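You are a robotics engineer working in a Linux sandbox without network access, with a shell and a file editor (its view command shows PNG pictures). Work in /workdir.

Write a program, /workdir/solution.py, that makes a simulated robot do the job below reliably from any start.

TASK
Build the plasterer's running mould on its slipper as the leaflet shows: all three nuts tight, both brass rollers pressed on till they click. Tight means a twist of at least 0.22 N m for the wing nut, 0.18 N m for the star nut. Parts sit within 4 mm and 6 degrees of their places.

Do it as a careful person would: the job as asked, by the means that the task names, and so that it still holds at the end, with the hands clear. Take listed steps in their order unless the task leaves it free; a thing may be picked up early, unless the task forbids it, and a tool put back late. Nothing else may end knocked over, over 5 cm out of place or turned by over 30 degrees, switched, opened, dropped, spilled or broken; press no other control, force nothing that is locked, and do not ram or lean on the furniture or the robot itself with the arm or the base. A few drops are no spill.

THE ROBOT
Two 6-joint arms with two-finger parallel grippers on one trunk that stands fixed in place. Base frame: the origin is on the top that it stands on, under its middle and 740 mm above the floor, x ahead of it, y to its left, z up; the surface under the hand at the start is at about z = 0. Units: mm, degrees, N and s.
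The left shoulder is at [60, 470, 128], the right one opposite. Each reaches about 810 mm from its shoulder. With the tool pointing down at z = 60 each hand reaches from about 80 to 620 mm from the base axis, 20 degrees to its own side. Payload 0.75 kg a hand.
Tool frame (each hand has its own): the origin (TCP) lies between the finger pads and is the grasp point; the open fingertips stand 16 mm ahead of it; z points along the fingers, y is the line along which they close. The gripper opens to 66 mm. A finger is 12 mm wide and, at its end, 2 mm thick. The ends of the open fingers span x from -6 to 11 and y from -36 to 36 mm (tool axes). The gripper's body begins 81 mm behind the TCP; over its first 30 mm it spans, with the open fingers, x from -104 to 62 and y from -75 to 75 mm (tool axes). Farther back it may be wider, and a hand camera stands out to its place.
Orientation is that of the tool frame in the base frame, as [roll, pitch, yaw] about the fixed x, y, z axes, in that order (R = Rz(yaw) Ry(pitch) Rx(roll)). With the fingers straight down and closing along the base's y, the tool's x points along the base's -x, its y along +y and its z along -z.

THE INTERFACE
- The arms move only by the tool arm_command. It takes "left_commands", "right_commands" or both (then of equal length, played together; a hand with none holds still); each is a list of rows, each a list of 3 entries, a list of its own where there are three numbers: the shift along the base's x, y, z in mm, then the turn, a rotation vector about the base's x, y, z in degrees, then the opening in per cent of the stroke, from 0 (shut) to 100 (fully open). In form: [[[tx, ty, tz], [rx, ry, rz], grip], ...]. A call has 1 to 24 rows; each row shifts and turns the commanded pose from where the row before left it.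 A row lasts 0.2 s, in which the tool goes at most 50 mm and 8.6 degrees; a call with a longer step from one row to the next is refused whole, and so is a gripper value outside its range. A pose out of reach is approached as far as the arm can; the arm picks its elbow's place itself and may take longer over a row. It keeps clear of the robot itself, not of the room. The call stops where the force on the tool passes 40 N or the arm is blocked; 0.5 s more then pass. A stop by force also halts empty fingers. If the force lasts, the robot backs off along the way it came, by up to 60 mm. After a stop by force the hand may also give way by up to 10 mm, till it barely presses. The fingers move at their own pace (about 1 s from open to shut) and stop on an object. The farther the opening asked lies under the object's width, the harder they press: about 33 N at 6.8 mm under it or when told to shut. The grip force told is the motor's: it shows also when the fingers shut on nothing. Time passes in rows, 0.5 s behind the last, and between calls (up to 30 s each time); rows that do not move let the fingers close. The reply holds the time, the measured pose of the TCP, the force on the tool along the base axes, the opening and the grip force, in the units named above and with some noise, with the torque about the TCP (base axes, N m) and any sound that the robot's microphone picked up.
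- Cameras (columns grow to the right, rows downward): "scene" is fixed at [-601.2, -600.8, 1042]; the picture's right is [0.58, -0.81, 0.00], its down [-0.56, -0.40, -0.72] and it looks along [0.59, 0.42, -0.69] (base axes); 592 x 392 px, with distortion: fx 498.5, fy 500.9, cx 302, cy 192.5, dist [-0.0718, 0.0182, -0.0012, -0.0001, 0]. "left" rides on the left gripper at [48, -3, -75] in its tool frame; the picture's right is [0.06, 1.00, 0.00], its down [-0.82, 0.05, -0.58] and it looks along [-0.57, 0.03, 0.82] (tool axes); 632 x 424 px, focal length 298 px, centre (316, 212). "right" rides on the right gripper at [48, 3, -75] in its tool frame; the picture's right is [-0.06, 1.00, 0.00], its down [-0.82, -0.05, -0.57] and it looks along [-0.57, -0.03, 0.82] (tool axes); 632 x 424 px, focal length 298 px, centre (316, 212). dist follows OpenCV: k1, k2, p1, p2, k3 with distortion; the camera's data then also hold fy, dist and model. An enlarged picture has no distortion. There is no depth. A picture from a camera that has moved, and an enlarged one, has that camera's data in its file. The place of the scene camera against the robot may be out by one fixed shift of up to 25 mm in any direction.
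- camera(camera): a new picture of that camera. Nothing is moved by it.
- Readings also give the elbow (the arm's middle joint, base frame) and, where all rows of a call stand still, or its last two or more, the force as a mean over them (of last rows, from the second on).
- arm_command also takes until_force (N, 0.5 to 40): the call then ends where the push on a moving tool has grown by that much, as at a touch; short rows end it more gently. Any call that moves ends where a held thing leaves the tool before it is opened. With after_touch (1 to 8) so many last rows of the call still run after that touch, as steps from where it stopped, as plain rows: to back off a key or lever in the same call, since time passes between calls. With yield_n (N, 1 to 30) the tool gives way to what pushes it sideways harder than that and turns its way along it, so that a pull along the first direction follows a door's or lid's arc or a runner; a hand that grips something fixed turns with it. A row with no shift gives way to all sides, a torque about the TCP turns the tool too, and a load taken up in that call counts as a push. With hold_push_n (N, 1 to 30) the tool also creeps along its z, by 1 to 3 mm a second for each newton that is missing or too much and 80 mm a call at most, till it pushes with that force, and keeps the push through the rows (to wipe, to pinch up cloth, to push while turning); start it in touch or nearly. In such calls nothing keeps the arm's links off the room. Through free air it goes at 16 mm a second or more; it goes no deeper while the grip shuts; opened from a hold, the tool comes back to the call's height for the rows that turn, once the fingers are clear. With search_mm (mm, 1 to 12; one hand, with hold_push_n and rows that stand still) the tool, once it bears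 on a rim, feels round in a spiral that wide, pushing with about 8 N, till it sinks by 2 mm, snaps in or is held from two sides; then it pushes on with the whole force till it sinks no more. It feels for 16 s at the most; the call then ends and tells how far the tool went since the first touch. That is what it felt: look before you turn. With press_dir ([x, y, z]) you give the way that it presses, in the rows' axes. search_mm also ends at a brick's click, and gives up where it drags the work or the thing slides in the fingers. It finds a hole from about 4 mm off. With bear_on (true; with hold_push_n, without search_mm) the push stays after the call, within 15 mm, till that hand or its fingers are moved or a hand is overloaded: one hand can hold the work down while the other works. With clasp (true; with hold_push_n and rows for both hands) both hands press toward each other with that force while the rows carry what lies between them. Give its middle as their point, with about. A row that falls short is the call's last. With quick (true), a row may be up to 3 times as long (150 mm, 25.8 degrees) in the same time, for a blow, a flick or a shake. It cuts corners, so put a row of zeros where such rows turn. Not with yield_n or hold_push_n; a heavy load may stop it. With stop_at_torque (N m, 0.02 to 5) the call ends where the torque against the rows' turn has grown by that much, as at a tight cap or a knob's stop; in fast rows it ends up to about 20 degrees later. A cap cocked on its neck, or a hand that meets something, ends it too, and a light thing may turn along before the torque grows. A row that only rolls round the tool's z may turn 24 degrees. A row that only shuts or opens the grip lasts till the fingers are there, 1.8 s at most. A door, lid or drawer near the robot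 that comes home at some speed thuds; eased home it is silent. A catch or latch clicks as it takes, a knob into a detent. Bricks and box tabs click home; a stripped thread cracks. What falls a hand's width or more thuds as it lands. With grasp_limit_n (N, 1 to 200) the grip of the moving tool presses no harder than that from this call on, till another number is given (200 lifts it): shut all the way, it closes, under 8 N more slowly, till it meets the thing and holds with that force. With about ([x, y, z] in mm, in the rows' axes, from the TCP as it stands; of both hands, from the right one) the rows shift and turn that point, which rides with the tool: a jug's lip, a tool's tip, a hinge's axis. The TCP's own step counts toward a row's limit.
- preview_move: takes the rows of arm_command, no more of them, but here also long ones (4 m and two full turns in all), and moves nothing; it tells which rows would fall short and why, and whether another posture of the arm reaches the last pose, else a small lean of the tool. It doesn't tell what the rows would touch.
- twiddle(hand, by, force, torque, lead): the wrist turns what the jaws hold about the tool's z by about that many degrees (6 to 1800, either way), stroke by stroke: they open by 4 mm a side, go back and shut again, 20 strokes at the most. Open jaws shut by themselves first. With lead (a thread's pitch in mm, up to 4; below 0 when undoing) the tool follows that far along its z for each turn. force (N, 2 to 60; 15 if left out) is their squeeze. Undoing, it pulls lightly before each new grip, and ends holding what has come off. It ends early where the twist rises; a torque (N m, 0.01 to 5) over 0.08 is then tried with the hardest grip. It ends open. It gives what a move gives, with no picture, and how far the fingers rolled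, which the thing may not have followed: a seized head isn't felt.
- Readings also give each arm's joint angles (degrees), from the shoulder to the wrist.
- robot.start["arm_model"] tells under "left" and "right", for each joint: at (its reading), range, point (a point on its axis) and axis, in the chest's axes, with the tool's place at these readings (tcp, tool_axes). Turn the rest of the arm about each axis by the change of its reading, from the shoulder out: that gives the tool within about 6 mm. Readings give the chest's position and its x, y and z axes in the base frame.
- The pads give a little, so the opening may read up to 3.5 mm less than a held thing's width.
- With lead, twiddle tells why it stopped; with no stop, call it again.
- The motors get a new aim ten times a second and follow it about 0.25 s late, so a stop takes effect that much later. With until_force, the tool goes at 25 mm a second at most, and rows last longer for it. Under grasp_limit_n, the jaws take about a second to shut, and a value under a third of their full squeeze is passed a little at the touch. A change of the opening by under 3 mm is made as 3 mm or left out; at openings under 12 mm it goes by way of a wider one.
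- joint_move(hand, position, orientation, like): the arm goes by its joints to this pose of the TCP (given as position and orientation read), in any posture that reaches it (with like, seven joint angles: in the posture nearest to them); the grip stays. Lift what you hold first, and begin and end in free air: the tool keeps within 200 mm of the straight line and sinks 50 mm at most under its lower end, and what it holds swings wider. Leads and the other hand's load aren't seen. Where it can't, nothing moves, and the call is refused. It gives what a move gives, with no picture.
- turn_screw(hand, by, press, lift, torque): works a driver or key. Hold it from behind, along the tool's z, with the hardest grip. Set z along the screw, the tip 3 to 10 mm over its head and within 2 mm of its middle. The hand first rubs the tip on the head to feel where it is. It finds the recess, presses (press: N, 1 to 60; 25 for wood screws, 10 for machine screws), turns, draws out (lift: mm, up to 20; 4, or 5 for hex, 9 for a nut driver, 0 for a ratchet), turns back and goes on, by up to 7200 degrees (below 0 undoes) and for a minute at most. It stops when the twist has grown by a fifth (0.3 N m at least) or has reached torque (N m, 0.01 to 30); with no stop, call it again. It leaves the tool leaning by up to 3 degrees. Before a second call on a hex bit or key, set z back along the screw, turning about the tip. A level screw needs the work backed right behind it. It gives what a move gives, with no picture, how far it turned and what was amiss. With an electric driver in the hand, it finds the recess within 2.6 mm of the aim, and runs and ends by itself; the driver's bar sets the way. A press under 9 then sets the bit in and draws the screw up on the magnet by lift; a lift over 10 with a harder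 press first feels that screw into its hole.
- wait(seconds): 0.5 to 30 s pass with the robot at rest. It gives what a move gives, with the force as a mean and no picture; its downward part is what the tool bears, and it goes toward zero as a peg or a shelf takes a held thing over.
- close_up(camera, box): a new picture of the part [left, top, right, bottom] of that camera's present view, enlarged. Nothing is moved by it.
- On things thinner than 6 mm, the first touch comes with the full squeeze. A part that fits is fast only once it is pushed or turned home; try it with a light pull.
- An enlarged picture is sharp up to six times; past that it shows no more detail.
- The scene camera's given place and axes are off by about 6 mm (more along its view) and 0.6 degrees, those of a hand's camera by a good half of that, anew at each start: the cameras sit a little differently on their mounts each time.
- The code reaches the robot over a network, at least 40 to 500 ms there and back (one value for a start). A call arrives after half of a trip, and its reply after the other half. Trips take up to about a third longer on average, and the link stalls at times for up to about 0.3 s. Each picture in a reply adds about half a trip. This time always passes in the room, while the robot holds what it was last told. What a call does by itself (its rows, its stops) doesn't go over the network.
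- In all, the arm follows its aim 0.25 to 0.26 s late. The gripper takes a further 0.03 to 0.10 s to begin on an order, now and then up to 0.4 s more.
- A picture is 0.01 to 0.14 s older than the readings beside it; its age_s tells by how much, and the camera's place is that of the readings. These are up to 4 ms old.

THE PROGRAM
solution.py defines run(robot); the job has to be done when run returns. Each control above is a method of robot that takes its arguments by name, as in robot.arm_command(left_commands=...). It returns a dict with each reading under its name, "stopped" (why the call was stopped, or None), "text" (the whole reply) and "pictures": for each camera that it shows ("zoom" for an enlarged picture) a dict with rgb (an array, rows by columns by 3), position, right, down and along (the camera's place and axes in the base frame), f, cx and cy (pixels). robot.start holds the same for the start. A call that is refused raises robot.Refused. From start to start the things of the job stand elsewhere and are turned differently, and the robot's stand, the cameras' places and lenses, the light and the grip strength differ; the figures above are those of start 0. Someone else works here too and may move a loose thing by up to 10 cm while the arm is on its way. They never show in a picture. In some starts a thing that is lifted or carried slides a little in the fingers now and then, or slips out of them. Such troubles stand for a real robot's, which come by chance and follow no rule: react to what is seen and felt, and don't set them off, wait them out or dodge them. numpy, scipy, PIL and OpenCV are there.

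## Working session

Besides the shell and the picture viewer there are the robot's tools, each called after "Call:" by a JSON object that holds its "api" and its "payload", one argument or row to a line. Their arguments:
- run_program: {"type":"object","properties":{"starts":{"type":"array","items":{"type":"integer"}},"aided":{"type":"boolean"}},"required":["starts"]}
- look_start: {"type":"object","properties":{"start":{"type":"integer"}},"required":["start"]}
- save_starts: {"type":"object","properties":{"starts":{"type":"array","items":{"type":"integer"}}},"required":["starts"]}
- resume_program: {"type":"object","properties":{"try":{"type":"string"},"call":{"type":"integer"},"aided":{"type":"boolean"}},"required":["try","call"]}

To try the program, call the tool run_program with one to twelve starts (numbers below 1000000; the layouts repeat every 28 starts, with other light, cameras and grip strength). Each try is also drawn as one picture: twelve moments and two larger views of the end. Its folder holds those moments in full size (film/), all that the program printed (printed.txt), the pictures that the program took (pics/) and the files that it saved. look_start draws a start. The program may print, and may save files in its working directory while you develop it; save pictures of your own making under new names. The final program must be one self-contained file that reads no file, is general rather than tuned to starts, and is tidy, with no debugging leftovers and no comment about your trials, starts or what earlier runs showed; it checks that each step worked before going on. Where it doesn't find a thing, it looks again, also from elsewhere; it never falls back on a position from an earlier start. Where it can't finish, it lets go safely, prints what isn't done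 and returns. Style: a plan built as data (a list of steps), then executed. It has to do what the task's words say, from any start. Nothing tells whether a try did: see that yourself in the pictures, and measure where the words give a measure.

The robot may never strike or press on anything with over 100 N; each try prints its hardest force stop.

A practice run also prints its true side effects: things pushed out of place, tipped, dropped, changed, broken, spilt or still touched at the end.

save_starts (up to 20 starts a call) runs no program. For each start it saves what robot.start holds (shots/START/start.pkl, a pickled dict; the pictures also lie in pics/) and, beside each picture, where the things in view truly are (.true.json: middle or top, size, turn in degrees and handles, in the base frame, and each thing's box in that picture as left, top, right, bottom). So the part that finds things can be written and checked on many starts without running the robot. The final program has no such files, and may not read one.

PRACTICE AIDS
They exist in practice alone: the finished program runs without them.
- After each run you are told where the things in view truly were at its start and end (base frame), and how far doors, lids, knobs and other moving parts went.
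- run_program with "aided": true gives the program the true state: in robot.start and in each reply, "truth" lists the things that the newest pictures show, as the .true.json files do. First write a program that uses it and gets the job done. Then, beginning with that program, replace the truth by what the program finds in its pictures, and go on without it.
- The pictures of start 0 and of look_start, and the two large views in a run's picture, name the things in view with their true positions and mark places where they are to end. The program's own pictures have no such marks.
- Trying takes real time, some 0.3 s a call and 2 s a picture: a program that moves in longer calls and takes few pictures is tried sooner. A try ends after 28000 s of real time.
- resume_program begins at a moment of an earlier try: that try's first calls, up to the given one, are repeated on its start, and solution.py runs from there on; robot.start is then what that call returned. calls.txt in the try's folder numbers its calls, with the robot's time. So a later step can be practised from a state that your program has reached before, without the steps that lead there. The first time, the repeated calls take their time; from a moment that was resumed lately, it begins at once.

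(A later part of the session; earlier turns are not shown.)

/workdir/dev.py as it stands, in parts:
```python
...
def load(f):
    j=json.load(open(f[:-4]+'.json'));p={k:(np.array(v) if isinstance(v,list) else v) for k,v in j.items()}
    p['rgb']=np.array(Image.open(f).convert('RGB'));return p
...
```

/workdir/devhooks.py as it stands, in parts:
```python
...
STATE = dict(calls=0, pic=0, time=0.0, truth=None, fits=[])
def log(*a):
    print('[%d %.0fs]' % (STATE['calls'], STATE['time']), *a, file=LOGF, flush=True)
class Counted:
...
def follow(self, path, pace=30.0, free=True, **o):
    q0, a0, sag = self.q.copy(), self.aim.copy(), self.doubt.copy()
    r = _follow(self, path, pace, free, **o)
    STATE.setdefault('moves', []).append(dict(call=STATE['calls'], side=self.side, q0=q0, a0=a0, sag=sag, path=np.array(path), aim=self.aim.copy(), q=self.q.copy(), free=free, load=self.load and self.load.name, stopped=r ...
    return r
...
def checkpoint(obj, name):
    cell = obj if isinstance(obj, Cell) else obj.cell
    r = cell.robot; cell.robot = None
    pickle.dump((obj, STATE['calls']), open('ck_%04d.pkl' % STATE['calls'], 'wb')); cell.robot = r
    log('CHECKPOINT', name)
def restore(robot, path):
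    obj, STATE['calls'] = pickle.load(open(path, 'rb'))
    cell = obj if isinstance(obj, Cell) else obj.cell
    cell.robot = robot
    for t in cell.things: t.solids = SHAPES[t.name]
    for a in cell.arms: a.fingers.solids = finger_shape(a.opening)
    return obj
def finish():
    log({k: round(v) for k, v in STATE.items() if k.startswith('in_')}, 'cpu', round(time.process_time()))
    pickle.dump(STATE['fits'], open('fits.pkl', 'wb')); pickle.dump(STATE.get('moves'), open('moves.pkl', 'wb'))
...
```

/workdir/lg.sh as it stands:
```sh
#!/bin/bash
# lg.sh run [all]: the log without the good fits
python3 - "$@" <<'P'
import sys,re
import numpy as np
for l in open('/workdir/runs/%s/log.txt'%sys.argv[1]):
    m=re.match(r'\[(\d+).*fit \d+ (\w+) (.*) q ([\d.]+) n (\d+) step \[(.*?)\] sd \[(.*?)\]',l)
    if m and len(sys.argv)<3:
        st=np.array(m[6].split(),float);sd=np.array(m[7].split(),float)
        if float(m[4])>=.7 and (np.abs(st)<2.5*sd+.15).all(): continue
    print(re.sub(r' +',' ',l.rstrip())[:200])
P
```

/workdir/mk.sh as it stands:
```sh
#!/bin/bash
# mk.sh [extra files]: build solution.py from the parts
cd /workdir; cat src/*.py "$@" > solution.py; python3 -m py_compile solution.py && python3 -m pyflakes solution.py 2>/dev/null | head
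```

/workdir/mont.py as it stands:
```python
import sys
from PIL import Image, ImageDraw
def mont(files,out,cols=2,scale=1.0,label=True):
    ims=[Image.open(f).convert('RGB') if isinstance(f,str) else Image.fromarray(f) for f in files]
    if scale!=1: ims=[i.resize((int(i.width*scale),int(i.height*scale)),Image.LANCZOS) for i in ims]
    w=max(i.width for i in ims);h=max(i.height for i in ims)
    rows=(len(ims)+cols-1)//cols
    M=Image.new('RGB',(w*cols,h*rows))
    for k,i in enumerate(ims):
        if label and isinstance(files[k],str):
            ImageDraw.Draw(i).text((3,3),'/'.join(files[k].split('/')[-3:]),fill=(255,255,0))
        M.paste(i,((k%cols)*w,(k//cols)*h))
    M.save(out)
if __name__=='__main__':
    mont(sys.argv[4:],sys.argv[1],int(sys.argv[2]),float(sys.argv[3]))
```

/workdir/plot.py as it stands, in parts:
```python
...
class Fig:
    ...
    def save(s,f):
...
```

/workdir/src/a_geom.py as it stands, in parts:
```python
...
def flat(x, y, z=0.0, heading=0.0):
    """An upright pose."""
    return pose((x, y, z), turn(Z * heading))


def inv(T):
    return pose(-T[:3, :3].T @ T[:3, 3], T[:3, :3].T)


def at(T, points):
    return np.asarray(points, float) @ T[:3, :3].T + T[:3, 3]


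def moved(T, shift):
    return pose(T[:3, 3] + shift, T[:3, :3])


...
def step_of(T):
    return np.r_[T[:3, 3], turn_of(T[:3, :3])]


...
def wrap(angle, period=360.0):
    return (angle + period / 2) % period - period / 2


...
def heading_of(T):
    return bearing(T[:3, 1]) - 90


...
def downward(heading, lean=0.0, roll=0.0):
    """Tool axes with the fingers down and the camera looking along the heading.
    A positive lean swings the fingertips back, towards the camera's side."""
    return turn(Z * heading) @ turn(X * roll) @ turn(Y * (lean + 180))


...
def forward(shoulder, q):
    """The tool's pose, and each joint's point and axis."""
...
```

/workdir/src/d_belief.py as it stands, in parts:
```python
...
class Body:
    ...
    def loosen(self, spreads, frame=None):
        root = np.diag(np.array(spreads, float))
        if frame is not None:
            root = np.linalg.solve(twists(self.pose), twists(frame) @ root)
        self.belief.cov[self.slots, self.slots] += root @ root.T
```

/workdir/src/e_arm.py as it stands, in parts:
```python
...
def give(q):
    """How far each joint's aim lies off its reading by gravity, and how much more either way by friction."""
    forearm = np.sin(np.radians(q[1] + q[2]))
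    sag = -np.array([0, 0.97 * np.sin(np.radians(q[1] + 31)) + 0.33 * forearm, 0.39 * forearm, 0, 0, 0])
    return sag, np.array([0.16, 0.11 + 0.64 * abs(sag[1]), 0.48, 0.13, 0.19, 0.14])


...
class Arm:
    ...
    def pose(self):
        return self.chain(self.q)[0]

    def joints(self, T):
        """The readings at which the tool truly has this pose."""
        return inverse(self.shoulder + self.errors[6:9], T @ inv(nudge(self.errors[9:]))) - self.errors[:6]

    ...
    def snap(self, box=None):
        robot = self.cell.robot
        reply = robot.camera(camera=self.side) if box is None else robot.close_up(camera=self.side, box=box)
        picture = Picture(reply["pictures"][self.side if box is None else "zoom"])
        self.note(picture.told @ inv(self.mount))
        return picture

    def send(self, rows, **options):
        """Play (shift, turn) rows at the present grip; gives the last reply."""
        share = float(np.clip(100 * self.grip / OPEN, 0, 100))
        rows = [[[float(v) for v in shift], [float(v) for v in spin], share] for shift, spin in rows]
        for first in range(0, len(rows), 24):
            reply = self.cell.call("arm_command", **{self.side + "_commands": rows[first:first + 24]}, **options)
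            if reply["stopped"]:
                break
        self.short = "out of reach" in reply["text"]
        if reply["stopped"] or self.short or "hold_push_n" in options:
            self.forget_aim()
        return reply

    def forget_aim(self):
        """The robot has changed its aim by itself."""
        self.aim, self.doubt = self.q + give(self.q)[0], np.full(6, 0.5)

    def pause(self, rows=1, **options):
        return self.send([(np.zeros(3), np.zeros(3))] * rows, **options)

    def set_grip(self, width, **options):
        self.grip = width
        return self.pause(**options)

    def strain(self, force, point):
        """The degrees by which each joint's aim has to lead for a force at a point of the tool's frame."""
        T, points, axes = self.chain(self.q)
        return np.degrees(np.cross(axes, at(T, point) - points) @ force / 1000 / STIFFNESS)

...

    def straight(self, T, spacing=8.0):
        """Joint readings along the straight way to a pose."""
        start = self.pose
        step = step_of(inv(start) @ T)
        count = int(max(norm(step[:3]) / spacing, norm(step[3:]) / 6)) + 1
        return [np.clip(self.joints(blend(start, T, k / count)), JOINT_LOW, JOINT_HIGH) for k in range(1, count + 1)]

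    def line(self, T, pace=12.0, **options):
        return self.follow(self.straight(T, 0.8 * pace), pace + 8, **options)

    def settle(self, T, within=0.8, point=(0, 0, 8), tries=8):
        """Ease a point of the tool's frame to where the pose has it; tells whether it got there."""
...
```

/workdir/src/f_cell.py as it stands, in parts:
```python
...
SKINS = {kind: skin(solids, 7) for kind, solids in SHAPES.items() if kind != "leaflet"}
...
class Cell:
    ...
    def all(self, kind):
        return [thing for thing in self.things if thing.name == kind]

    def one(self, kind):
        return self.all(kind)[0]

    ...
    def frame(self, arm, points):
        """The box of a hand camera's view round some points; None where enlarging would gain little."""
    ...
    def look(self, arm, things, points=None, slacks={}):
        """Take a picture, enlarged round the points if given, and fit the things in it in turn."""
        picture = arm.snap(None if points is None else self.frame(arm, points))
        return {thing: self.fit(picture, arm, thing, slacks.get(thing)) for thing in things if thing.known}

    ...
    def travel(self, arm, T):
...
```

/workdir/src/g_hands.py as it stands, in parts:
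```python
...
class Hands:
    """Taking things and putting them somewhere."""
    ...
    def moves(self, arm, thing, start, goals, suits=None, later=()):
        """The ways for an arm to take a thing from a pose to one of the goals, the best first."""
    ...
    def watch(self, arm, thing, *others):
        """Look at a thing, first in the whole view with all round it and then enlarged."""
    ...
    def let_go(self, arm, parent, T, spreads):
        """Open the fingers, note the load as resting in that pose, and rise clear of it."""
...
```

```bash
cd /workdir && ./lg.sh 022_start2 | tail -62; python3 mont.py v/a.png 4 0.62 runs/022_start2/ov/*.jpg
```

```text
[184 208s] nut [ 42.12 -107.11 46.32 0.12 -0.19 90.37]
[184 208s] start 0.3669019603033803
[193 216s] grip 13.9 q6 61.18184080075042
[194 219s] arm_command {'stop_at_torque': 0.12} stopped: None
[194 219s] turned [ 0.11 0.04 -0.06 -0.27 0.05 102.72] tq [-0.05, 0.12, 0.03] [-0.3, -1.4, 0.1]
[196 220s] nut [ 42.16 -106.89 46.82] -12.873045562796818
[197 222s] back [-0.36 2.47 2.56]
[200 225s] grip 13.9 q6 -15.850921662760019
[201 232s] arm_command {'stop_at_torque': 0.12} stopped: None
[201 232s] turned [ 0.16 0.19 -0.15 0.21 0.01 179.77] tq [0.18, -0.03, -0.01] [-1.7, -1.1, 0.0]
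[203 233s] nut [ 42.22 -106.92 46.67] -190.58430295978062
[204 236s] back [ 1.05 -1.05 -2.06]
[206 238s] grip 13.9 q6 -17.96186631928093
[207 244s] arm_command {'stop_at_torque': 0.12} stopped: None
[207 244s] turned [ 0.03 -0.1 -0. -0.16 0.27 181.59] tq [-0.17, -0.01, 0.07] [1.7, 0.7, -0.1]
[209 245s] fit 209 right slipper q 0.98 n 200 step [ 0.86 3.08 -1.5 0.25 -0.05 0.32] sd [1.01 0.94 1.04 0.25 0.24 0.24]
[209 245s] fit 209 right wing nut q 0.80 n 178 step [ 0.57 4.38 -1.59 0.08 -0.08 -0.07] sd [0.89 1.02 1.54 0.34 0.3 2.03]
[209 245s] nut [ 42.22 -106.92 46.67] -12.178771705426257
[210 248s] back [0.89 2.31 4.35]
[211 249s] CHECKPOINT stroke
[212 250s] grip 13.9 q6 -16.24441131922761
[213 257s] arm_command {'stop_at_torque': 0.12} stopped: None
[213 257s] turned [ 0.27 0. 0.06 0.21 -0.01 179.87] tq [-0.06, 0.13, 0.04] [1.0, 2.2, 1.8]
[215 259s] fit 215 right slipper q 0.63 n 142 step [-3.38 -2.25 1.31 -0.18 0.08 -0.32] sd [1.02 0.95 1.04 0.25 0.24 0.25]
[215 259s] fit 215 right wing nut q 0.78 n 144 step [ 1.89 4.19 -0.32 -0.13 0.01 1.47] sd [0.9 1.02 1.66 0.34 0.3 2.85]
[215 259s] nut [ 42.22 -106.92 46.67] -192.05238226158588
[216 261s] back [-0.72 -2.02 -3.93]
[218 264s] grip 13.9 q6 -16.30099346185516
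[219 270s] arm_command {'stop_at_torque': 0.12} stopped: None
[219 270s] turned [ -0.12 -0.1 -0.21 -0.35 0.32 179.93] tq [-0.02, -0.07, 0.05] [-0.2, -0.2, -0.2]
[221 272s] fit 221 right slipper q 0.51 n 214 step [ 3.21 0.8 -0.07 0.05 -0.1 -0.56] sd [1.03 0.96 1.05 0.25 0.24 0.25]
[221 272s] fit 221 right wing nut q 0.81 n 163 step [ 1.28 4.66 -3.47 0.1 -0.11 0.94] sd [0.9 1.03 1.84 0.34 0.3 3.48]
[221 272s] nut [ 42.22 -106.92 46.67] -11.984786795812681
[222 274s] back [1.23 1.15 4.47]
[224 277s] grip 2.9 q6 -16.337132396429
[225 284s] arm_command {'stop_at_torque': 0.12} stopped: None
[225 284s] turned [ 0.26 0.21 -0.23 0.45 0.04 179.46] tq [0.02, 0.05, 0.05] [0.6, 1.5, 0.7]
[227 285s] fit 227 right slipper q 0.10 n 115 step [-1.63 -0.64 0.34 -0.05 0.07 -0.1 ] sd [1.02 0.95 1.04 0.25 0.24 0.25]
[227 285s] fit 227 right wing nut q 0.12 n 168 step [-1.36 -0.84 -0.64 0. -0. -9.33] sd [0.9 1.02 1.94 0.34 0.3 4.01]
[227 285s] nut [ 42.22 -106.92 46.67] -191.44417762311252
[228 288s] back [-2.8 0.59 -2.71]
[230 290s] CHECKPOINT stroke
[231 292s] grip 0.0 q6 -16.95066553823445
[232 297s] arm_command {'stop_at_torque': 0.12} stopped: None
[232 297s] turned [ -0.05 -0.18 0.14 0.11 0.07 180.9 ] tq [-0.06, 0.07, -0.03] [1.8, 3.5, 0.0]
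[234 299s] fit 234 right slipper q 0.06 n 211 step [ 0.08 0.53 -0.25 0.04 -0.02 -0.03] sd [1.03 0.96 1.05 0.25 0.24 0.25]
[234 299s] fit 234 right wing nut q 0.12 n 175 step [-0.83 -0.07 0.62 -0. -0.04 1.03] sd [0.9 1.02 2.07 0.34 0.3 4.49]
[234 299s] nut [ 42.22 -106.92 46.67] -12.34047662134455
[235 301s] back [ 2.01 -2.57 1.67]
[238 304s] grip 0.0 q6 -15.936927202279735
[239 306s] arm_command {'stop_at_torque': 0.12} stopped: stopped in row 8 (right hand): the torque grew by the amount asked; the commanded pose is now the measured one
[239 306s] turned [ 0.2 0.01 0.02 0.01 0.05 41.2 ] tq [0.04, -0.05, 0.02] [-1.0, -1.4, -0.1]
[239 306s] CHECKPOINT stop
[239 306s] {'in_arm_command': 160, 'in_camera': 2, 'in_close_up': 8} cpu 5
```

View /workdir/v/a.png

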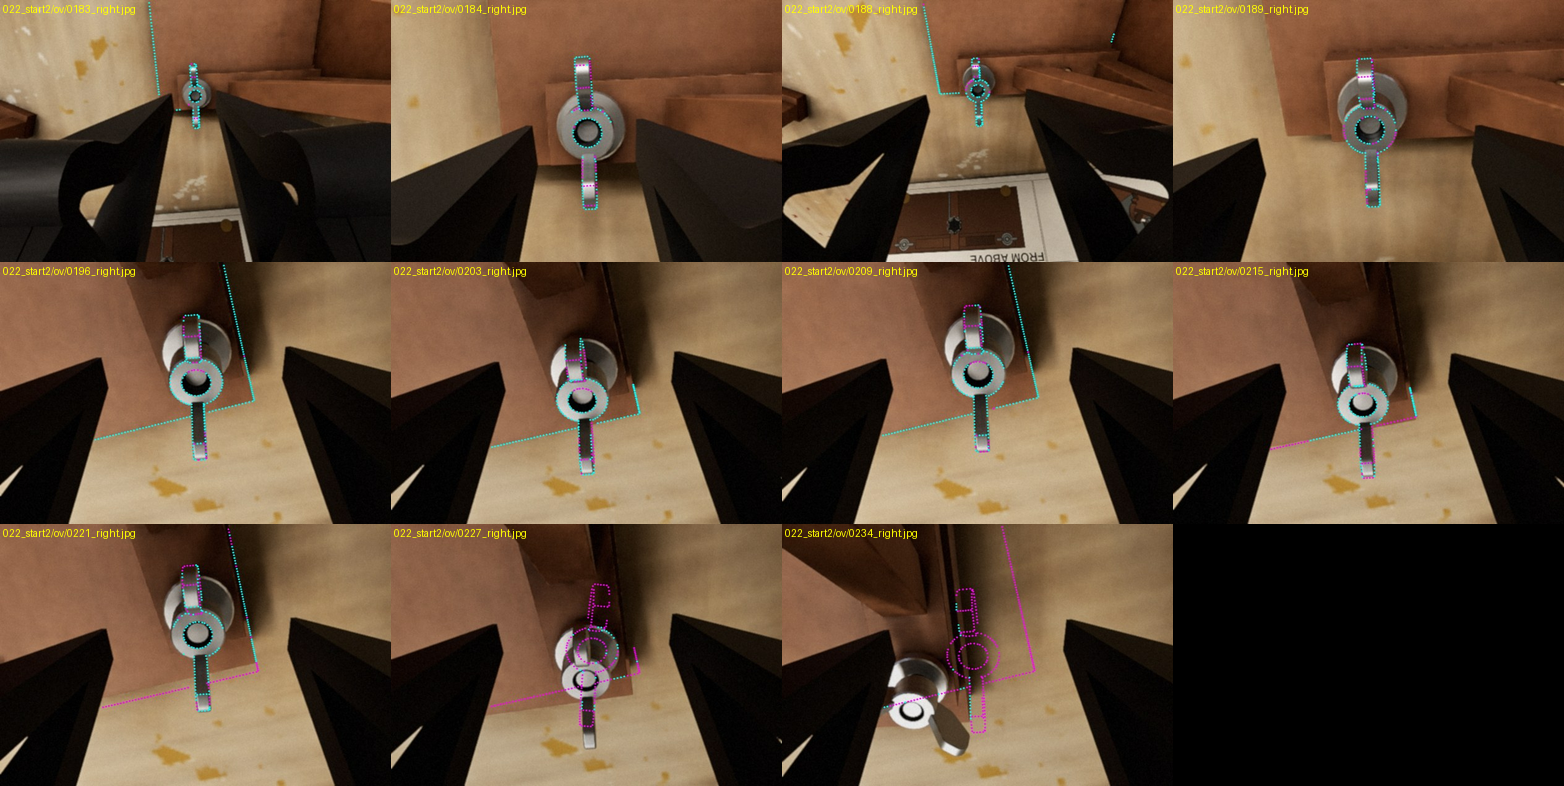

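```bash
cd /workdir && cat > an1.py <<'E'
exec(open('off.py').read())
M=pickle.load(open(f'runs/{sys.argv[1]}/moves.pkl','rb'))
for m in M[int(sys.argv[2]):int(sys.argv[3])]:
    sh=np.array([60,470*(1 if m['side']=='left' else -1),128.])
    print(m['call'],'want',(m['path'][-1]-m['q0']).round(2),'miss',(m['q']-m['path'][-1]).round(2),'xyz',(forward(sh,m['q'])[0]-forward(sh,m['path'][-1])[0])[:3,3].round(1),'a0-q0-sag',(m['a0']-m['q0']-give(m['q0'])[0]).round(2),'doubt %.3f'%m['sag'][1])
E
python3 an1.py 022_start2 0 16 | sed 's/  */ /g'; ./lg.sh 022_start2 all | grep "fit \(188\|189\|196\|203\)"
```

```text
182 want [ 0. -2.71 -3.35 -0.3 5.87 1.51] miss [-0.05 -0.09 -0.02 0.11 0.02 -0.3 ] xyz [0.1 0.1 0.8] a0-q0-sag [ 0.37 1.07 1.09 -0.11 -1.48 -0.03] doubt 0.010
186 want [ 7.58 -6.34 9.78 -13.9 -14.17 10.47] miss [-0.29 0.05 -0.22 0.5 0.42 -0.42] xyz [ 0.2 -0.5 0.7] a0-q0-sag [ 0.06 -0.67 -0.09 0.01 -0.11 -0.35] doubt 0.010
190 want [ 0.28 0.82 0.91 -0.4 -1.75 0.37] miss [-0.12 0.1 -0.2 0.05 0.36 0.07] xyz [ 0.5 -0.5 0.3] a0-q0-sag [ 0.22 -0.68 0.45 -0.25 -0.19 0.31] doubt 0.011
191 want [ 0.12 1.11 1.57 -0.05 -2.94 -0.06] miss [-0.08 -0.05 0.16 -0.06 0.1 0.08] xyz [ 0.1 -1.5 -0.4] a0-q0-sag [ 0.2 0.63 0.59 -0.11 -0.42 0.05] doubt 0.009
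192 want [ 0.08 0.05 -0.16 0.06 -0.1 -0.08] miss [-0.01 -0.07 0.11 -0.06 -0.05 -0.05] xyz [ 0. -0.5 0. ] a0-q0-sag [ 0.18 0.75 0.32 0.06 -0.23 -0.16] doubt 0.008
198 want [-0.18 0.11 0.38 -0.06 -0.09 -0.06] miss [ 0.14 -0.05 -0.02 0.12 0.21 -0.11] xyz [-1.5 0.2 0.5] a0-q0-sag [ 0.01 0.11 -0.11 0.03 -0.08 -0.5 ] doubt 0.010
199 want [-0.14 0.05 0.02 -0.12 -0.21 0.11] miss [ 0.2 0.11 0.11 -0.05 0.09 0.32] xyz [-1.6 -0.4 -1.2] a0-q0-sag [-0.23 0.75 0.46 -0.17 -0.32 -0.01] doubt 0.008
205 want [ 0.06 -0.17 -0.18 0.31 0.23 -0.45] miss [-0.11 -0.09 0.12 0.04 -0.24 -0.15] xyz [ 0.7 -0.1 0. ] a0-q0-sag [-0.01 0.47 -0.01 0.15 0. -0.27] doubt 0.007
211 want [-0.02 0.24 0.56 -0.04 -0.31 -0.48] miss [ 0.04 -0.04 0.04 0.02 -0.09 0.11] xyz [-0.2 0.3 0.1] a0-q0-sag [ 0.05 -0.39 -0.02 0.07 -0.13 -0.51] doubt 0.007
217 want [-0.03 -0.27 -0.44 0.17 0.22 -0.52] miss [-0.02 -0.23 0.16 0.02 -0.02 0.28] xyz [-0.2 -0.6 0.9] a0-q0-sag [-0.03 0.44 -0.01 0.17 0.06 -0.68] doubt 0.007
223 want [ 0.1 0.4 0.35 -0.04 -0.25 -0.06] miss [-0.06 -0.22 0.33 0.05 -0.3 -0.09] xyz [-0.1 -0.7 -0. ] a0-q0-sag [ 0.1 -0.35 -0.06 0.05 -0.1 -0.42] doubt 0.007
229 want [-0.31 -0.19 -0.29 -0.17 0.32 -1.06] miss [ 0.13 0.1 -0.21 -0.09 -0.02 -0.01] xyz [0. 1.3 0.3] a0-q0-sag [-0.21 0.47 0.21 -0.17 0.12 -1.16] doubt 0.007
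230 want [-0.13 -0.1 0.21 0.09 0.02 0.01] miss [ 0.01 -0.02 -0.09 0.16 -0.05 -0.03] xyz [-0.2 0.9 0.6] a0-q0-sag [-0.22 -0.79 -0.27 -0.02 0.17 -0.09] doubt 0.007
236 want [ 0.39 0.43 -0.28 0.08 -0.03 -0.37] miss [-0.3 -0.22 -0.02 -0.19 0.1 0.11] xyz [ 2.4 -1.3 1.7] a0-q0-sag [ 0.27 -0.29 0.14 0.21 -0.03 -0.54] doubt 0.006
237 want [ 0.3 0.22 0.02 0.19 -0.1 -0.11] miss [-0.33 -0.07 -0.24 -0.12 0.29 -0.26] xyz [ 2.6 -0.9 1.7] a0-q0-sag [ 0.36 0.89 -0.42 0.24 -0.1 -0.18] doubt 0.006
[188 211s] fit 188 right slipper q 0.98 n 95 step [ 0.15 0.05 -1.03 -0.06 -0.01 0.01] sd [0.61 0.54 0.8 0.2 0.19 0.17]
[188 211s] fit 188 right wing nut q 0.90 n 129 step [ 0.36 0.26 1.41 -0.02 0.05 0.05] sd [0.28 0.55 1.42 0.33 0.25 0.21]
[189 211s] fit 189 right wing nut q 0.85 n 182 step [ 0.01 0.22 0.89 -0.02 -0.03 0.08] sd [0.18 0.52 1.32 0.32 0.23 0.17]
[196 220s] fit 196 right slipper q 0.99 n 210 step [-0.23 1.52 -0.62 0.11 -0. 0.49] sd [1.02 0.98 0.92 0.24 0.24 0.22]
[196 220s] fit 196 right wing nut q 0.91 n 190 step [ 0.12 0.83 0.35 -0.06 0.09 -0.51] sd [0.32 0.7 1.44 0.35 0.28 2.01]
[203 233s] fit 203 right slipper q 0.98 n 139 step [-1.03 -1.52 0.87 -0.15 -0.14 -0.61] sd [1.02 0.95 1.04 0.25 0.25 0.25]
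[203 233s] fit 203 right wing nut q 0.74 n 168 step [-0.44 0.81 -0.99 -0.17 -0.14 1.97] sd [0.34 0.76 1.46 0.36 0.28 2.02]
```

```bash
cd /workdir
python3 - <<'E'
s=open('/workdir/src/e_arm.py').read()
s=s.replace('''    def straight(self, T''','''    def bear(self, force, point=(3.15, 0, 15.5)):
        """Push with a force from where the hand stands; with none, it stands easy."""
        lead = self.strain(np.array(force, float), point)
        lead += np.clip(4 * lead, -1, 1) * give(self.q)[1]
        return self.follow([self.q], free=False, push=lead)

    def roll(self, by, rate=23.0, **options):
        """Turn the hand round its own axis by the last joint alone."""
        count, axis = int(abs(by) / rate) + 1, forward(self.shoulder, self.aim)[0][:3, 2]
        self.aim = self.aim + np.eye(6)[5] * by
        return self.send([(np.zeros(3), axis * by / count)] * count, **options)

    def straight(self, T''')
s=s.replace('''        if reply["stopped"] or self.short or "hold_push_n" in options:
            self.forget_aim()
        return reply

    def forget_aim(self):
        """The robot has changed its aim by itself."""
        self.aim, self.doubt = self.q + give(self.q)[0], np.full(6, 0.5)
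''','''        if reply["stopped"] or self.short:
            self.aim, self.doubt = self.q + give(self.q)[0] * (not reply["stopped"]), np.full(6, 0.5)
        return reply
''')
open('/workdir/src/e_arm.py','w').write(s)
E
cat > exp2.py <<'E'
def show(c,A,name,pts=None):
    p=A.snap(None if pts is None else c.frame(A,pts)); Image.fromarray(p.rgb).save('v_%04d_%s.jpg'%(STATE['calls'],name))
def run(robot):
    robot=Counted(robot);t0=time.time()
    c=restore(robot,'/workdir/runs/021_start2/ck_0180.pkl');L,R=c.arms;H=Hands(c)
    S,K=c.one('slipper'),c.one('stock');A=R
    try:
        t=c.all('wing nut')[0];h=heading_of(inv(S.pose)@t.pose)
        H.let_go(R,S,S.pose@flat(42,-107,46.5,h),(.3,.3,.5,.3,.3,2));H.watch(R,t,S);log('nut',step_of(t.local))
        L.set_grip(0);hold=lambda z:S.pose@pose((-12,105,22+15.5+z),downward(90))
        c.travel(L,hold(25));c.look(L,[S]);L.settle(hold(4),2);L.line(hold(-1.5),free=False);r=L.bear(-12*Z);log('hold',r['left_force'],step_of(inv(hold(0))@L.pose))
        def tool(head):
            return pose(at(S.pose,(42,-107,t.local[2,3]+22)),S.pose[:3,:3]@downward(head))
        def head(): return heading_of(t.local)
        start=80-(80-head())%180;log('start',start)
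        A.set_grip(52);c.travel(A,moved(tool(start),Z*25));A.pause();H.watch(A,t,S);A.settle(moved(tool(start),Z*15),1.);A.settle(tool(start));total=0
        for k in range(16):
            A.bear(0*Z);A.set_grip(0);log('grip',A.opening,'q6',A.q[5])
            q0=A.q.copy();by=min(164-A.q[5],183)
            if total>1400: checkpoint(c,'stroke')
            r=A.roll(by) if total<1500 else A.roll(by,5,stop_at_torque=.1)
            d=A.q[5]-q0[5];total+=d;log('turned',total,A.q-q0,'tq',r['right_torque'],r['right_force'],r['left_force'])
            t.local=moved(t.local@flat(0,0,0,-d),-Z*d/288);t.loosen((0,0,.1,0,0,2));S.loosen((.7,.7,0,0,0,.3))
            if r['stopped']: break
            A.set_grip(52)
            start=78-wrap(78-head(),180);A.roll(A.joints(tool(start))[5]-A.q[5]);c.look(A,[S,t],at(t.pose,SKINS[t.name]));log('nut',step_of(t.local)[:3],heading_of(t.local),'S',S.pose[:2,3])
            start=78-wrap(78-head(),180);log('back',A.pose[:3,3]-tool(start)[:3,3]);A.settle(tool(start),1.3,tries=2)
        checkpoint(c,'stop')
        for k in range(40):
            A.roll(1. if k<20 else 3);r=A.pause(2);log('%.2f lag %.2f'%(A.q[5]-q0[5],A.aim[5]-A.q[5]),'tq',r['right_torque'],A.opening)
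            if k%8==0: show(c,A,'z',at(t.pose,SKINS[t.name]))
    except Exception: log(traceback.format_exc())
    finish();print('real',time.time()-t0)
E
./mk.sh devhooks.py exp2.py
```

```text
(no output)
```

Call:
{"api": "resume_program", "payload": {
  "try": "021_start2",
  "call": 180
}}

```text
start 2: the program ran to its end; ended at 433 s after 192 calls; force stops 0; side effects: rm slipper is still touched; rm nut0 is still touched; picture: runs/023_start2/film.png
truly, at the start (base frame, mm): mould slipper middle [212.0, -24.0, 27.0], turned -74.0 degrees; mould stock middle [215.0, 195.0, 83.0], turned -90.0 degrees; zinc template middle [161.0, 314.0, 89.0], turned -90.0 degrees; mould brace middle [177.0, -349.0, 48.0], turned -92.0 degrees; thick washer middle [23.0, -282.0, 11.0], turned -101.0 degrees; mould brace middle [256.0, -340.0, 48.0], turned -117.0 degrees; thick washer middle [16.0, -320.0, 11.0], turned -88.0 degrees; wing nut middle [81.0, -267.0, 20.0], turned -61.0 degrees; guide roller middle [136.0, 157.0, 9.0], turned -88.0 degrees; wing nut middle [67.0, -329.0, 20.0], turned -98.0 degrees; guide roller middle [-2.0, 285.0, 9.0], turned -76.0 degrees; star nut middle [-5.0, 228.0, 15.0], turned -63.0 degrees; masking tape roll middle [510.0, 450.0, 18.0], turned -90.0 degrees; leaflet middle [485.0, -46.0, 133.0], turned -86.0 degrees
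truly, at the end (base frame, mm): mould slipper middle [207.0, -24.0, 27.0], turned -90.0 degrees; mould stock middle [207.0, -24.0, 83.0], turned -90.0 degrees; zinc template middle [161.0, 314.0, 89.0], turned -90.0 degrees; mould brace middle [248.0, -89.0, 70.0], turned -90.0 degrees; mould brace middle [256.0, -340.0, 48.0], turned -117.0 degrees; thick washer middle [16.0, -320.0, 11.0], turned -88.0 degrees; wing nut middle [248.0, -130.0, 50.0], turned -73.0 degrees; guide roller middle [136.0, 157.0, 9.0], turned -88.0 degrees; wing nut middle [67.0, -329.0, 20.0], turned -98.0 degrees; guide roller middle [-2.0, 285.0, 9.0], turned -76.0 degrees; star nut middle [-5.0, 228.0, 15.0], turned -63.0 degrees; leaflet middle [485.0, -46.0, 133.0], turned -86.0 degrees
real 534.0847699642181
```

```bash
cd /workdir && ./lg.sh 023_start2 | grep -v "CHECK\|stop_at_torque': 0.1} stopped: None\|\] nut\|\] grip" | cut -c1-170 | tail -90; python3 mont.py v/a.png 4 0.5 $(ls runs/023_start2/ov/*.jpg | awk 'NR%3==0') runs/023_start2/v_*.jpg
```

```text
[190 217s] hold [1.1, -3.8, 16.2] [ 0.1 -0.65 -0.96 -0.04 0.17 -0.01]
[190 217s] start -89.68424515397965
[194 222s] fit 194 right slipper q 0.68 n 242 step [ 0.24 0.06 -0.77 -0.06 -0.05 -0.07] sd [1. 0.97 0.95 0.24 0.24 0.21]
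[200 228s] turned 12.05092820882632 [ 0.07 0.02 -0.03 -0.18 -0.03 12.05] tq [0.0, -0.05, 0.0] [1.6, -0.8, 0.0] [-0.3, -2.9, 15.1]
[203 231s] back [-0.33 -1.27 0.19]
[206 236s] turned 191.76629867536963 [ 0.15 0.07 -0.06 0.09 -0.3 179.72] tq [-0.04, 0.3, 0.0] [0.7, 1.2, 3.4] [1.3, -4.1, 15.8]
[209 239s] back [ 0.67 -0.04 1.11]
[212 244s] turned 371.9762269123031 [ 0.08 0.03 0.04 -0.07 -0.19 180.21] tq [-0.09, 0.23, 0.01] [1.0, -0.3, -0.8] [1.1, -2.7, 15.2]
[215 247s] back [-0.17 -0.37 2.06]
[219 252s] turned 552.520625213922 [ 0.09 -0. 0.09 -0.12 -0.42 180.54] tq [-0.08, 0.26, 0.02] [-0.6, -0.4, -0.4] [1.2, -4.2, 16.4]
[222 255s] back [-0.1 -0.15 2.39]
[226 260s] turned 732.1576882041153 [ 0.16 0.02 0.17 0.06 -0.38 179.64] tq [-0.08, 0.16, 0.03] [0.5, 3.1, 1.1] [-0.2, -4.6, 14.4]
[229 264s] back [ 0.56 -0.37 -1.54]
[232 268s] turned 911.4076515023387 [ -0.02 0.01 0.09 0.06 0.01 179.25] tq [-0.04, 0.07, 0.02] [0.6, 0.6, -1.3] [0.0, -0.9, 18.5]
[235 272s] back [ 0.32 -0.31 -0.33]
[238 277s] turned 1091.7432707952885 [ -0.03 0.08 -0.05 0.08 0.1 180.34] tq [-0.01, 0.24, 0.04] [1.5, 0.6, 0.2] [0.3, -3.0, 17.7]
[241 280s] back [-0.03 -0.34 0.4 ]
[244 285s] turned 1272.6328162530835 [ -0.04 0.05 -0.01 0.16 -0.09 180.89] tq [0.14, 0.25, 0.04] [-0.5, -0.2, -0.1] [0.1, -2.2, 17.9]
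[247 288s] back [ 0.22 -1.03 1.29]
[251 294s] turned 1453.134709654091 [ -0.01 -0.01 0.04 -0.03 0.07 180.5 ] tq [-0.06, 0.28, 0.02] [0.1, -0.7, 0.2] [1.6, -1.5, 17.3]
[254 297s] back [-0.66 -0.18 0.39]
[257 302s] turned 1632.2707165284776 [ -0.02 0.02 0.06 0.09 -0.06 179.14] tq [0.15, 0.26, 0.05] [0.3, 0.1, -1.1] [1.2, -1.4, 17.7]
[260 305s] back [-1. -0.18 0.42]
[264 317s] turned 1812.43835343576 [ 0.14 0.03 -0.01 -0.07 -0.15 180.17] tq [0.14, 0.1, 0.04] [-0.4, -1.5, 0.8] [0.1, -1.8, 18.3]
[267 320s] back [-0.38 -0.4 2.13]
[272 335s] turned 1992.532214655966 [ 0.25 0.04 -0.04 -0.11 -0.03 180.09] tq [0.15, -0.11, 0.03] [-1.6, -1.3, -0.5] [0.6, -2.1, 17.0]
[275 338s] back [0.59 1.7 0.99]
[281 352s] turned 2172.774614573628 [ 0.04 -0.02 0.21 -0.23 0.17 180.24] tq [-0.05, 0.22, 0.04] [0.3, -1.0, 0.1] [-0.1, -2.3, 18.3]
[284 355s] back [-0.89 -0.37 0.35]
[287 363s] arm_command {'stop_at_torque': 0.1} stopped: stopped in row 12 (right hand): the torque grew by the amount asked; the commanded pose is now the measured one
[287 363s] turned 2223.7518417923707 [ 0.02 0.04 -0.01 0.09 0.03 50.98] tq [0.13, -0.03, -0.15] [-1.1, -1.5, 1.2] [0.0, 0.7, 5.0]
[289 365s] 50.88 lag 1.10 tq [-0.04, 0.06, 0.01] 40.6
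[292 367s] 51.27 lag 1.70 tq [-0.12, 0.07, 0.1] 40.6
[294 368s] 52.56 lag 1.42 tq [-0.02, 0.02, 0.12] 40.6
[296 370s] 53.15 lag 1.83 tq [0.07, 0.02, 0.08] 40.6
[298 372s] 54.24 lag 1.74 tq [0.1, 0.06, 0.1] 40.6
[300 374s] 55.09 lag 1.88 tq [0.09, 0.03, 0.13] 40.6
[302 375s] 56.09 lag 1.89 tq [0.05, 0.05, 0.1] 40.6
[304 377s] 57.08 lag 1.90 tq [0.15, 0.08, 0.14] 40.6
[306 379s] 58.07 lag 1.91 tq [0.17, 0.0, 0.11] 40.6
[309 381s] 58.96 lag 2.02 tq [0.13, 0.03, 0.15] 40.6
[311 382s] 59.75 lag 2.23 tq [0.16, -0.04, 0.13] 40.6
[313 384s] 60.64 lag 2.34 tq [0.25, 0.0, 0.15] 40.6
[315 386s] 61.90 lag 2.08 tq [0.15, 0.06, 0.19] 40.6
[317 388s] 62.49 lag 2.49 tq [0.17, 0.05, 0.22] 40.6
[319 389s] 63.49 lag 2.49 tq [0.1, 0.01, 0.19] 40.6
[321 391s] 64.48 lag 2.50 tq [0.08, 0.01, 0.21] 40.6
[323 393s] 65.36 lag 2.61 tq [0.08, 0.04, 0.19] 40.6
[326 395s] 66.71 lag 2.27 tq [0.05, -0.01, 0.28] 40.6
[328 397s] 67.50 lag 2.48 tq [0.06, 0.0, 0.25] 40.6
[330 398s] 68.66 lag 2.31 tq [0.08, 0.04, 0.3] 40.6
[332 400s] 71.33 lag 2.65 tq [0.03, 0.07, 0.27] 40.6
[334 402s] 74.49 lag 2.49 tq [-0.05, 0.01, 0.27] 40.6
[336 404s] 77.80 lag 2.18 tq [-0.02, 0.03, 0.24] 40.6
[338 405s] 81.25 lag 1.73 tq [-0.03, 0.04, 0.16] 40.3
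[340 407s] 85.26 lag 0.72 tq [0.12, -0.02, 0.07] 39.7
[342 408s] arm_command {} stopped: stopped in row 1 (right hand): the held thing left the tool; the commanded pose is now the measured one
[343 409s] 90.34 lag -0.91 tq [-0.18, 0.05, -0.18] 25.5
[345 411s] 92.72 lag -0.28 tq [-0.27, 0.06, -0.11] 24.9
[347 412s] 95.96 lag -0.52 tq [0.12, -0.06, -0.11] 10.4
[349 414s] 99.30 lag -0.87 tq [0.12, -0.09, -0.11] 9.0
[351 416s] 101.78 lag -0.35 tq [0.15, -0.06, -0.07] 8.7
[353 418s] arm_command {} stopped: stopped in row 2 (right hand): the held thing left the tool; the commanded pose is now the measured one
[353 418s] 104.58 lag 0.00 tq [0.12, -0.03, -0.02] 0.0
[355 419s] 107.18 lag 0.40 tq [-0.05, 0.01, 0.02] 0.0
[357 421s] 110.17 lag 0.40 tq [-0.06, 0.02, 0.03] 0.0
[360 423s] 112.97 lag 0.61 tq [-0.02, 0.03, -0.01] 0.0
[362 425s] 116.17 lag 0.41 tq [0.02, 0.02, 0.02] 0.0
[364 426s] 119.05 lag 0.53 tq [-0.02, -0.01, -0.01] 0.0
[366 428s] 122.61 lag -0.03 tq [0.0, -0.01, 0.01] 0.0
[368 430s] 125.49 lag 0.09 tq [-0.01, -0.01, -0.01] 0.0
[370 432s] 128.63 lag -0.05 tq [0.1, -0.01, 0.0] 0.0
[372 433s] 131.43 lag 0.15 tq [-0.02, 0.02, 0.0] 0.0
[372 433s] {'in_arm_command': 503, 'in_camera': 3, 'in_close_up': 21} cpu 8
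```

View /workdir/v/a.png

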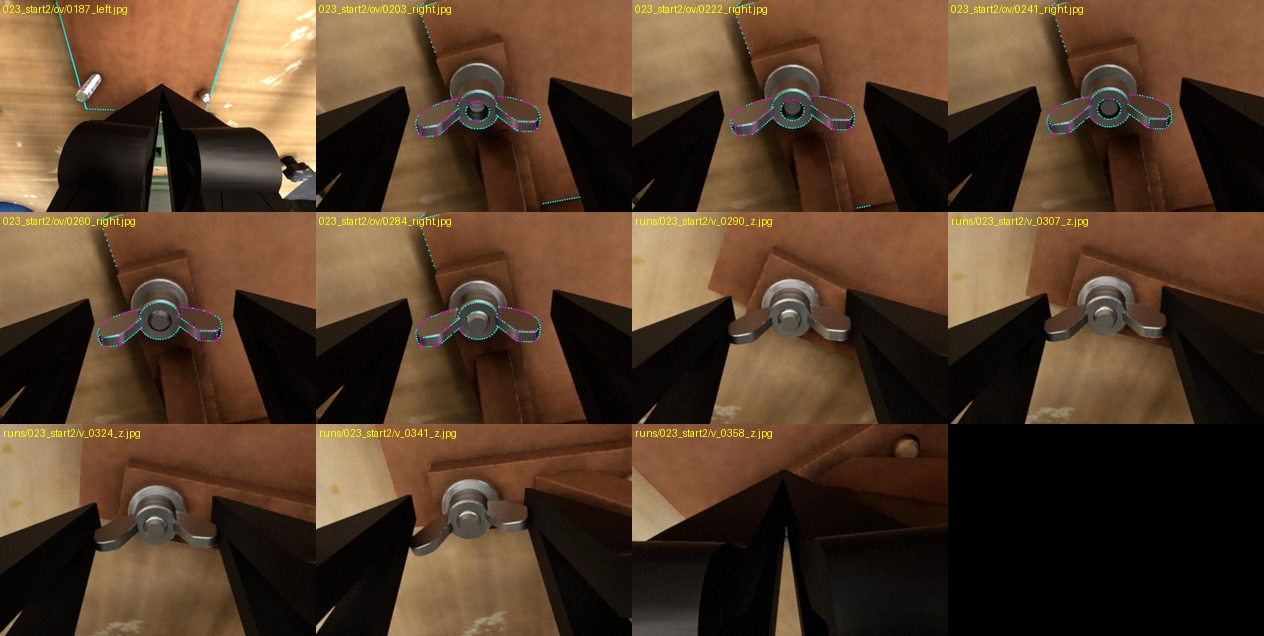

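```bash
cd /workdir
grep "\] nut\|CHECK" runs/023_start2/log.txt | cut -c1-120 | tail -12; python3 - <<'E'
s=open('/workdir/src/e_arm.py').read()
s=s.replace('''        if reply["stopped"] or self.short:
            self.aim, self.doubt = self.q + give(self.q)[0] * (not reply["stopped"]), np.full(6, 0.5)
''','''        for arm in self.cell.arms if reply["stopped"] else [self] * self.short:
            arm.aim, arm.doubt = arm.q + give(arm.q)[0] * (not reply["stopped"]), np.full(6, 0.5)
''')
open('/workdir/src/e_arm.py','w').write(s)
E
cat > exp2.py <<'E'
def show(c,A,name,pts=None):
    p=A.snap(None if pts is None else c.frame(A,pts)); Image.fromarray(p.rgb).save('v_%04d_%s.jpg'%(STATE['calls'],name))
def run(robot):
    robot=Counted(robot);t0=time.time()
    c=restore(robot,'/workdir/runs/023_start2/ck_0280.pkl');L,R=c.arms;H=Hands(c)
    S,K=c.one('slipper'),c.one('stock');A=R
    try:
        t=c.all('wing nut')[0]
        def tool(head):
            return pose(at(S.pose,(42,-107,t.local[2,3]+20)),S.pose[:3,:3]@downward(head))
        def head(): return heading_of(t.local)+90
        def back():
            A.set_grip(52);start=95-(95-head())%180;A.roll(A.joints(tool(start))[5]-A.q[5]);c.look(A,[S,t],at(t.pose,SKINS[t.name]));log('nut',step_of(t.local)[:3],heading_of(t.local),'S',S.pose[:2,3])
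            A.settle(tool(head()+180*round((start-head())/180)),1.,tries=3);A.bear(0*Z);A.set_grip(0);log('grip',A.opening,'q6',A.q[5])
        for k in range(4):
            back();q0=A.q.copy();by=min(164-A.q[5],183)
            r=A.roll(by,12,stop_at_torque=.12)
            d=A.q[5]-q0[5];log('turned',A.q-q0,'tq',r['right_torque'],r['right_force'],r['left_force'])
            t.local=moved(t.local@flat(0,0,0,-d),-Z*d/288);t.loosen((0,0,.1,0,0,5));S.loosen((.7,.7,0,0,0,.3))
            if r['stopped']: break
        L.bear(-12*Z);A.bear(0*Z)
        checkpoint(c,'stop')
        for k in range(30):
            A.roll(2.5);r=A.pause(2);log('%.2f lag %.2f'%(A.q[5]-q0[5],A.aim[5]-A.q[5]),'tq',r['right_torque'],A.opening,r['left_force'])
            if k%4==0: show(c,A,'z',at(t.pose,SKINS[t.name]))
            if A.q[5]>168 or r['right_torque'][2]>1.2: break
    except Exception: log(traceback.format_exc())
    finish();print('real',time.time()-t0)
E
./mk.sh devhooks.py exp2.py; ls runs/023_start2/*.pkl
```

```text
[247 288s] nut [  42.1  -106.89   43.05] -100.33355852345217 S [205.8   -7.21]
[254 297s] nut [  42.1  -106.89   42.47] 78.99335037358921 S [205.65  -7.08]
[256 299s] CHECKPOINT stroke
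[260 305s] nut [  42.1  -106.91   41.72] -99.87798447789362 S [205.78  -7.11]
[262 308s] CHECKPOINT stroke
[267 320s] nut [  42.1  -106.9    41.11] 80.1769326717511 S [205.5   -7.09]
[270 324s] CHECKPOINT stroke
[275 338s] nut [  42.1  -106.9    40.48] -99.31845467728637 S [204.94  -7.14]
[279 342s] CHECKPOINT stroke
[284 355s] nut [  42.09 -106.88   39.95] 80.50983329762812 S [204.56  -7.05]
[286 358s] CHECKPOINT stroke
[287 363s] CHECKPOINT stop
runs/023_start2/ck_0256.pkl
runs/023_start2/ck_0262.pkl
runs/023_start2/ck_0270.pkl
runs/023_start2/ck_0279.pkl
runs/023_start2/ck_0286.pkl
runs/023_start2/ck_0287.pkl
runs/023_start2/fits.pkl
runs/023_start2/moves.pkl
```

```bash
cd /workdir && sed -i 's/ck_0280/ck_0286/' exp2.py && ./mk.sh devhooks.py exp2.py
```

```text
(no output)
```

Call:
{"api": "resume_program", "payload": {
  "try": "023_start2",
  "call": 286
}}

```text
start 2: the program ran to its end; ended at 400 s after 49 calls; force stops 0; side effects: rm slipper is still touched; rm nut0 is still touched; picture: runs/024_start2/film.png
truly, at the start (base frame, mm): mould slipper middle [212.0, -24.0, 27.0], turned -74.0 degrees; mould stock middle [215.0, 195.0, 83.0], turned -90.0 degrees; zinc template middle [161.0, 314.0, 89.0], turned -90.0 degrees; mould brace middle [177.0, -349.0, 48.0], turned -92.0 degrees; thick washer middle [23.0, -282.0, 11.0], turned -101.0 degrees; mould brace middle [256.0, -340.0, 48.0], turned -117.0 degrees; thick washer middle [16.0, -320.0, 11.0], turned -88.0 degrees; wing nut middle [81.0, -267.0, 20.0], turned -61.0 degrees; guide roller middle [136.0, 157.0, 9.0], turned -88.0 degrees; wing nut middle [67.0, -329.0, 20.0], turned -98.0 degrees; guide roller middle [-2.0, 285.0, 9.0], turned -76.0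 degrees; star nut middle [-5.0, 228.0, 15.0], turned -63.0 degrees; masking tape roll middle [510.0, 450.0, 18.0], turned -90.0 degrees; leaflet middle [485.0, -46.0, 133.0], turned -86.0 degrees
truly, at the end (base frame, mm): mould slipper middle [202.0, -7.0, 28.0], turned -92.0 degrees; mould stock middle [202.0, -7.0, 84.0], turned -92.0 degrees; zinc template middle [161.0, 314.0, 89.0], turned -90.0 degrees; mould brace middle [242.0, -74.0, 71.0], turned -92.0 degrees; thick washer middle [241.0, -115.0, 38.0], turned -103.0 degrees; mould brace middle [256.0, -340.0, 48.0], turned -117.0 degrees; thick washer middle [16.0, -320.0, 11.0], turned -88.0 degrees; wing nut middle [240.0, -115.0, 52.0], turned -82.0 degrees; guide roller middle [136.0, 157.0, 9.0], turned -88.0 degrees; wing nut middle [67.0, -329.0, 20.0], turned -98.0 degrees; guide roller middle [-2.0, 285.0, 9.0], turned -76.0 degrees; star nut middle [-5.0, 228.0, 15.0], turned -63.0 degrees; leaflet middle [485.0, -46.0, 133.0], turned -86.0 degrees
real 101.45533990859985
```

```bash
cd /workdir && ./lg.sh 024_start2 | cut -c1-190 | tail -50; python3 mont.py v/a.png 4 0.5 runs/024_start2/ov/*.jpg runs/024_start2/v_*.jpg
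```

```text
[289 361s] nut [ 42.09 -106.89 40. ] 80.52004684791689 S [204.07 -7.29]
[293 365s] grip 13.9 q6 73.24326303330108
[294 368s] arm_command {'stop_at_torque': 0.12} stopped: stopped in row 6 (right hand): the torque grew by the amount asked; the commanded pose is now the measured one
[294 368s] turned [ 0.08 -0.03 0.08 -0.1 -0.09 56.93] tq [-0.04, 0.04, -0.09] [0.2, 1.0, 1.5] [0.7, -0.1, 4.4]
[296 370s] CHECKPOINT stop
[298 371s] 57.64 lag 1.69 tq [0.02, -0.02, 0.11] 13.9 [0.6, -2.6, 10.9]
[301 373s] 59.87 lag 1.96 tq [0.02, -0.04, 0.16] 13.9 [0.0, -2.3, 10.8]
[303 375s] 62.45 lag 1.87 tq [-0.01, -0.07, 0.14] 13.9 [-0.6, -2.0, 12.7]
[305 377s] 64.73 lag 2.10 tq [0.03, -0.05, 0.16] 13.9 [0.0, -1.8, 12.2]
[307 378s] 67.45 lag 1.88 tq [0.01, 0.0, 0.18] 13.9 [0.3, -2.2, 11.5]
[310 380s] 69.88 lag 1.95 tq [0.05, 0.07, 0.2] 14.2 [-0.1, -1.4, 12.8]
[312 382s] 72.58 lag 1.74 tq [0.04, -0.04, 0.17] 14.2 [0.2, -1.8, 12.6]
[314 384s] 74.91 lag 1.92 tq [0.01, 0.02, 0.14] 14.5 [-0.1, -1.7, 12.6]
[316 385s] 77.59 lag 1.74 tq [0.03, 0.04, 0.17] 14.5 [0.9, -2.1, 11.6]
[319 387s] 80.28 lag 1.55 tq [0.11, 0.03, 0.14] 14.5 [-0.7, -1.0, 13.1]
[321 389s] 83.11 lag 1.22 tq [0.12, 0.03, 0.16] 14.8 [-0.2, -2.0, 12.6]
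[323 391s] 85.55 lag 1.28 tq [0.12, 0.0, 0.11] 14.8 [0.0, -0.2, 13.3]
[325 393s] 88.67 lag 0.66 tq [0.11, 0.03, 0.03] 14.5 [-0.5, -1.9, 11.9]
[328 395s] 90.30 lag 1.52 tq [0.08, 0.06, 0.16] 14.5 [1.1, -2.0, 12.2]
[330 397s] 92.60 lag 1.73 tq [0.09, -0.06, 0.22] 14.5 [-0.5, -1.9, 11.6]
[332 398s] 94.72 lag 2.11 tq [0.11, -0.04, 0.22] 14.5 [0.0, -1.5, 12.3]
[334 400s] 96.93 lag 2.40 tq [0.09, 0.0, 0.28] 14.5 [0.1, -1.6, 11.7]
[335 400s] {'in_arm_command': 95, 'in_close_up': 6} cpu 1
```

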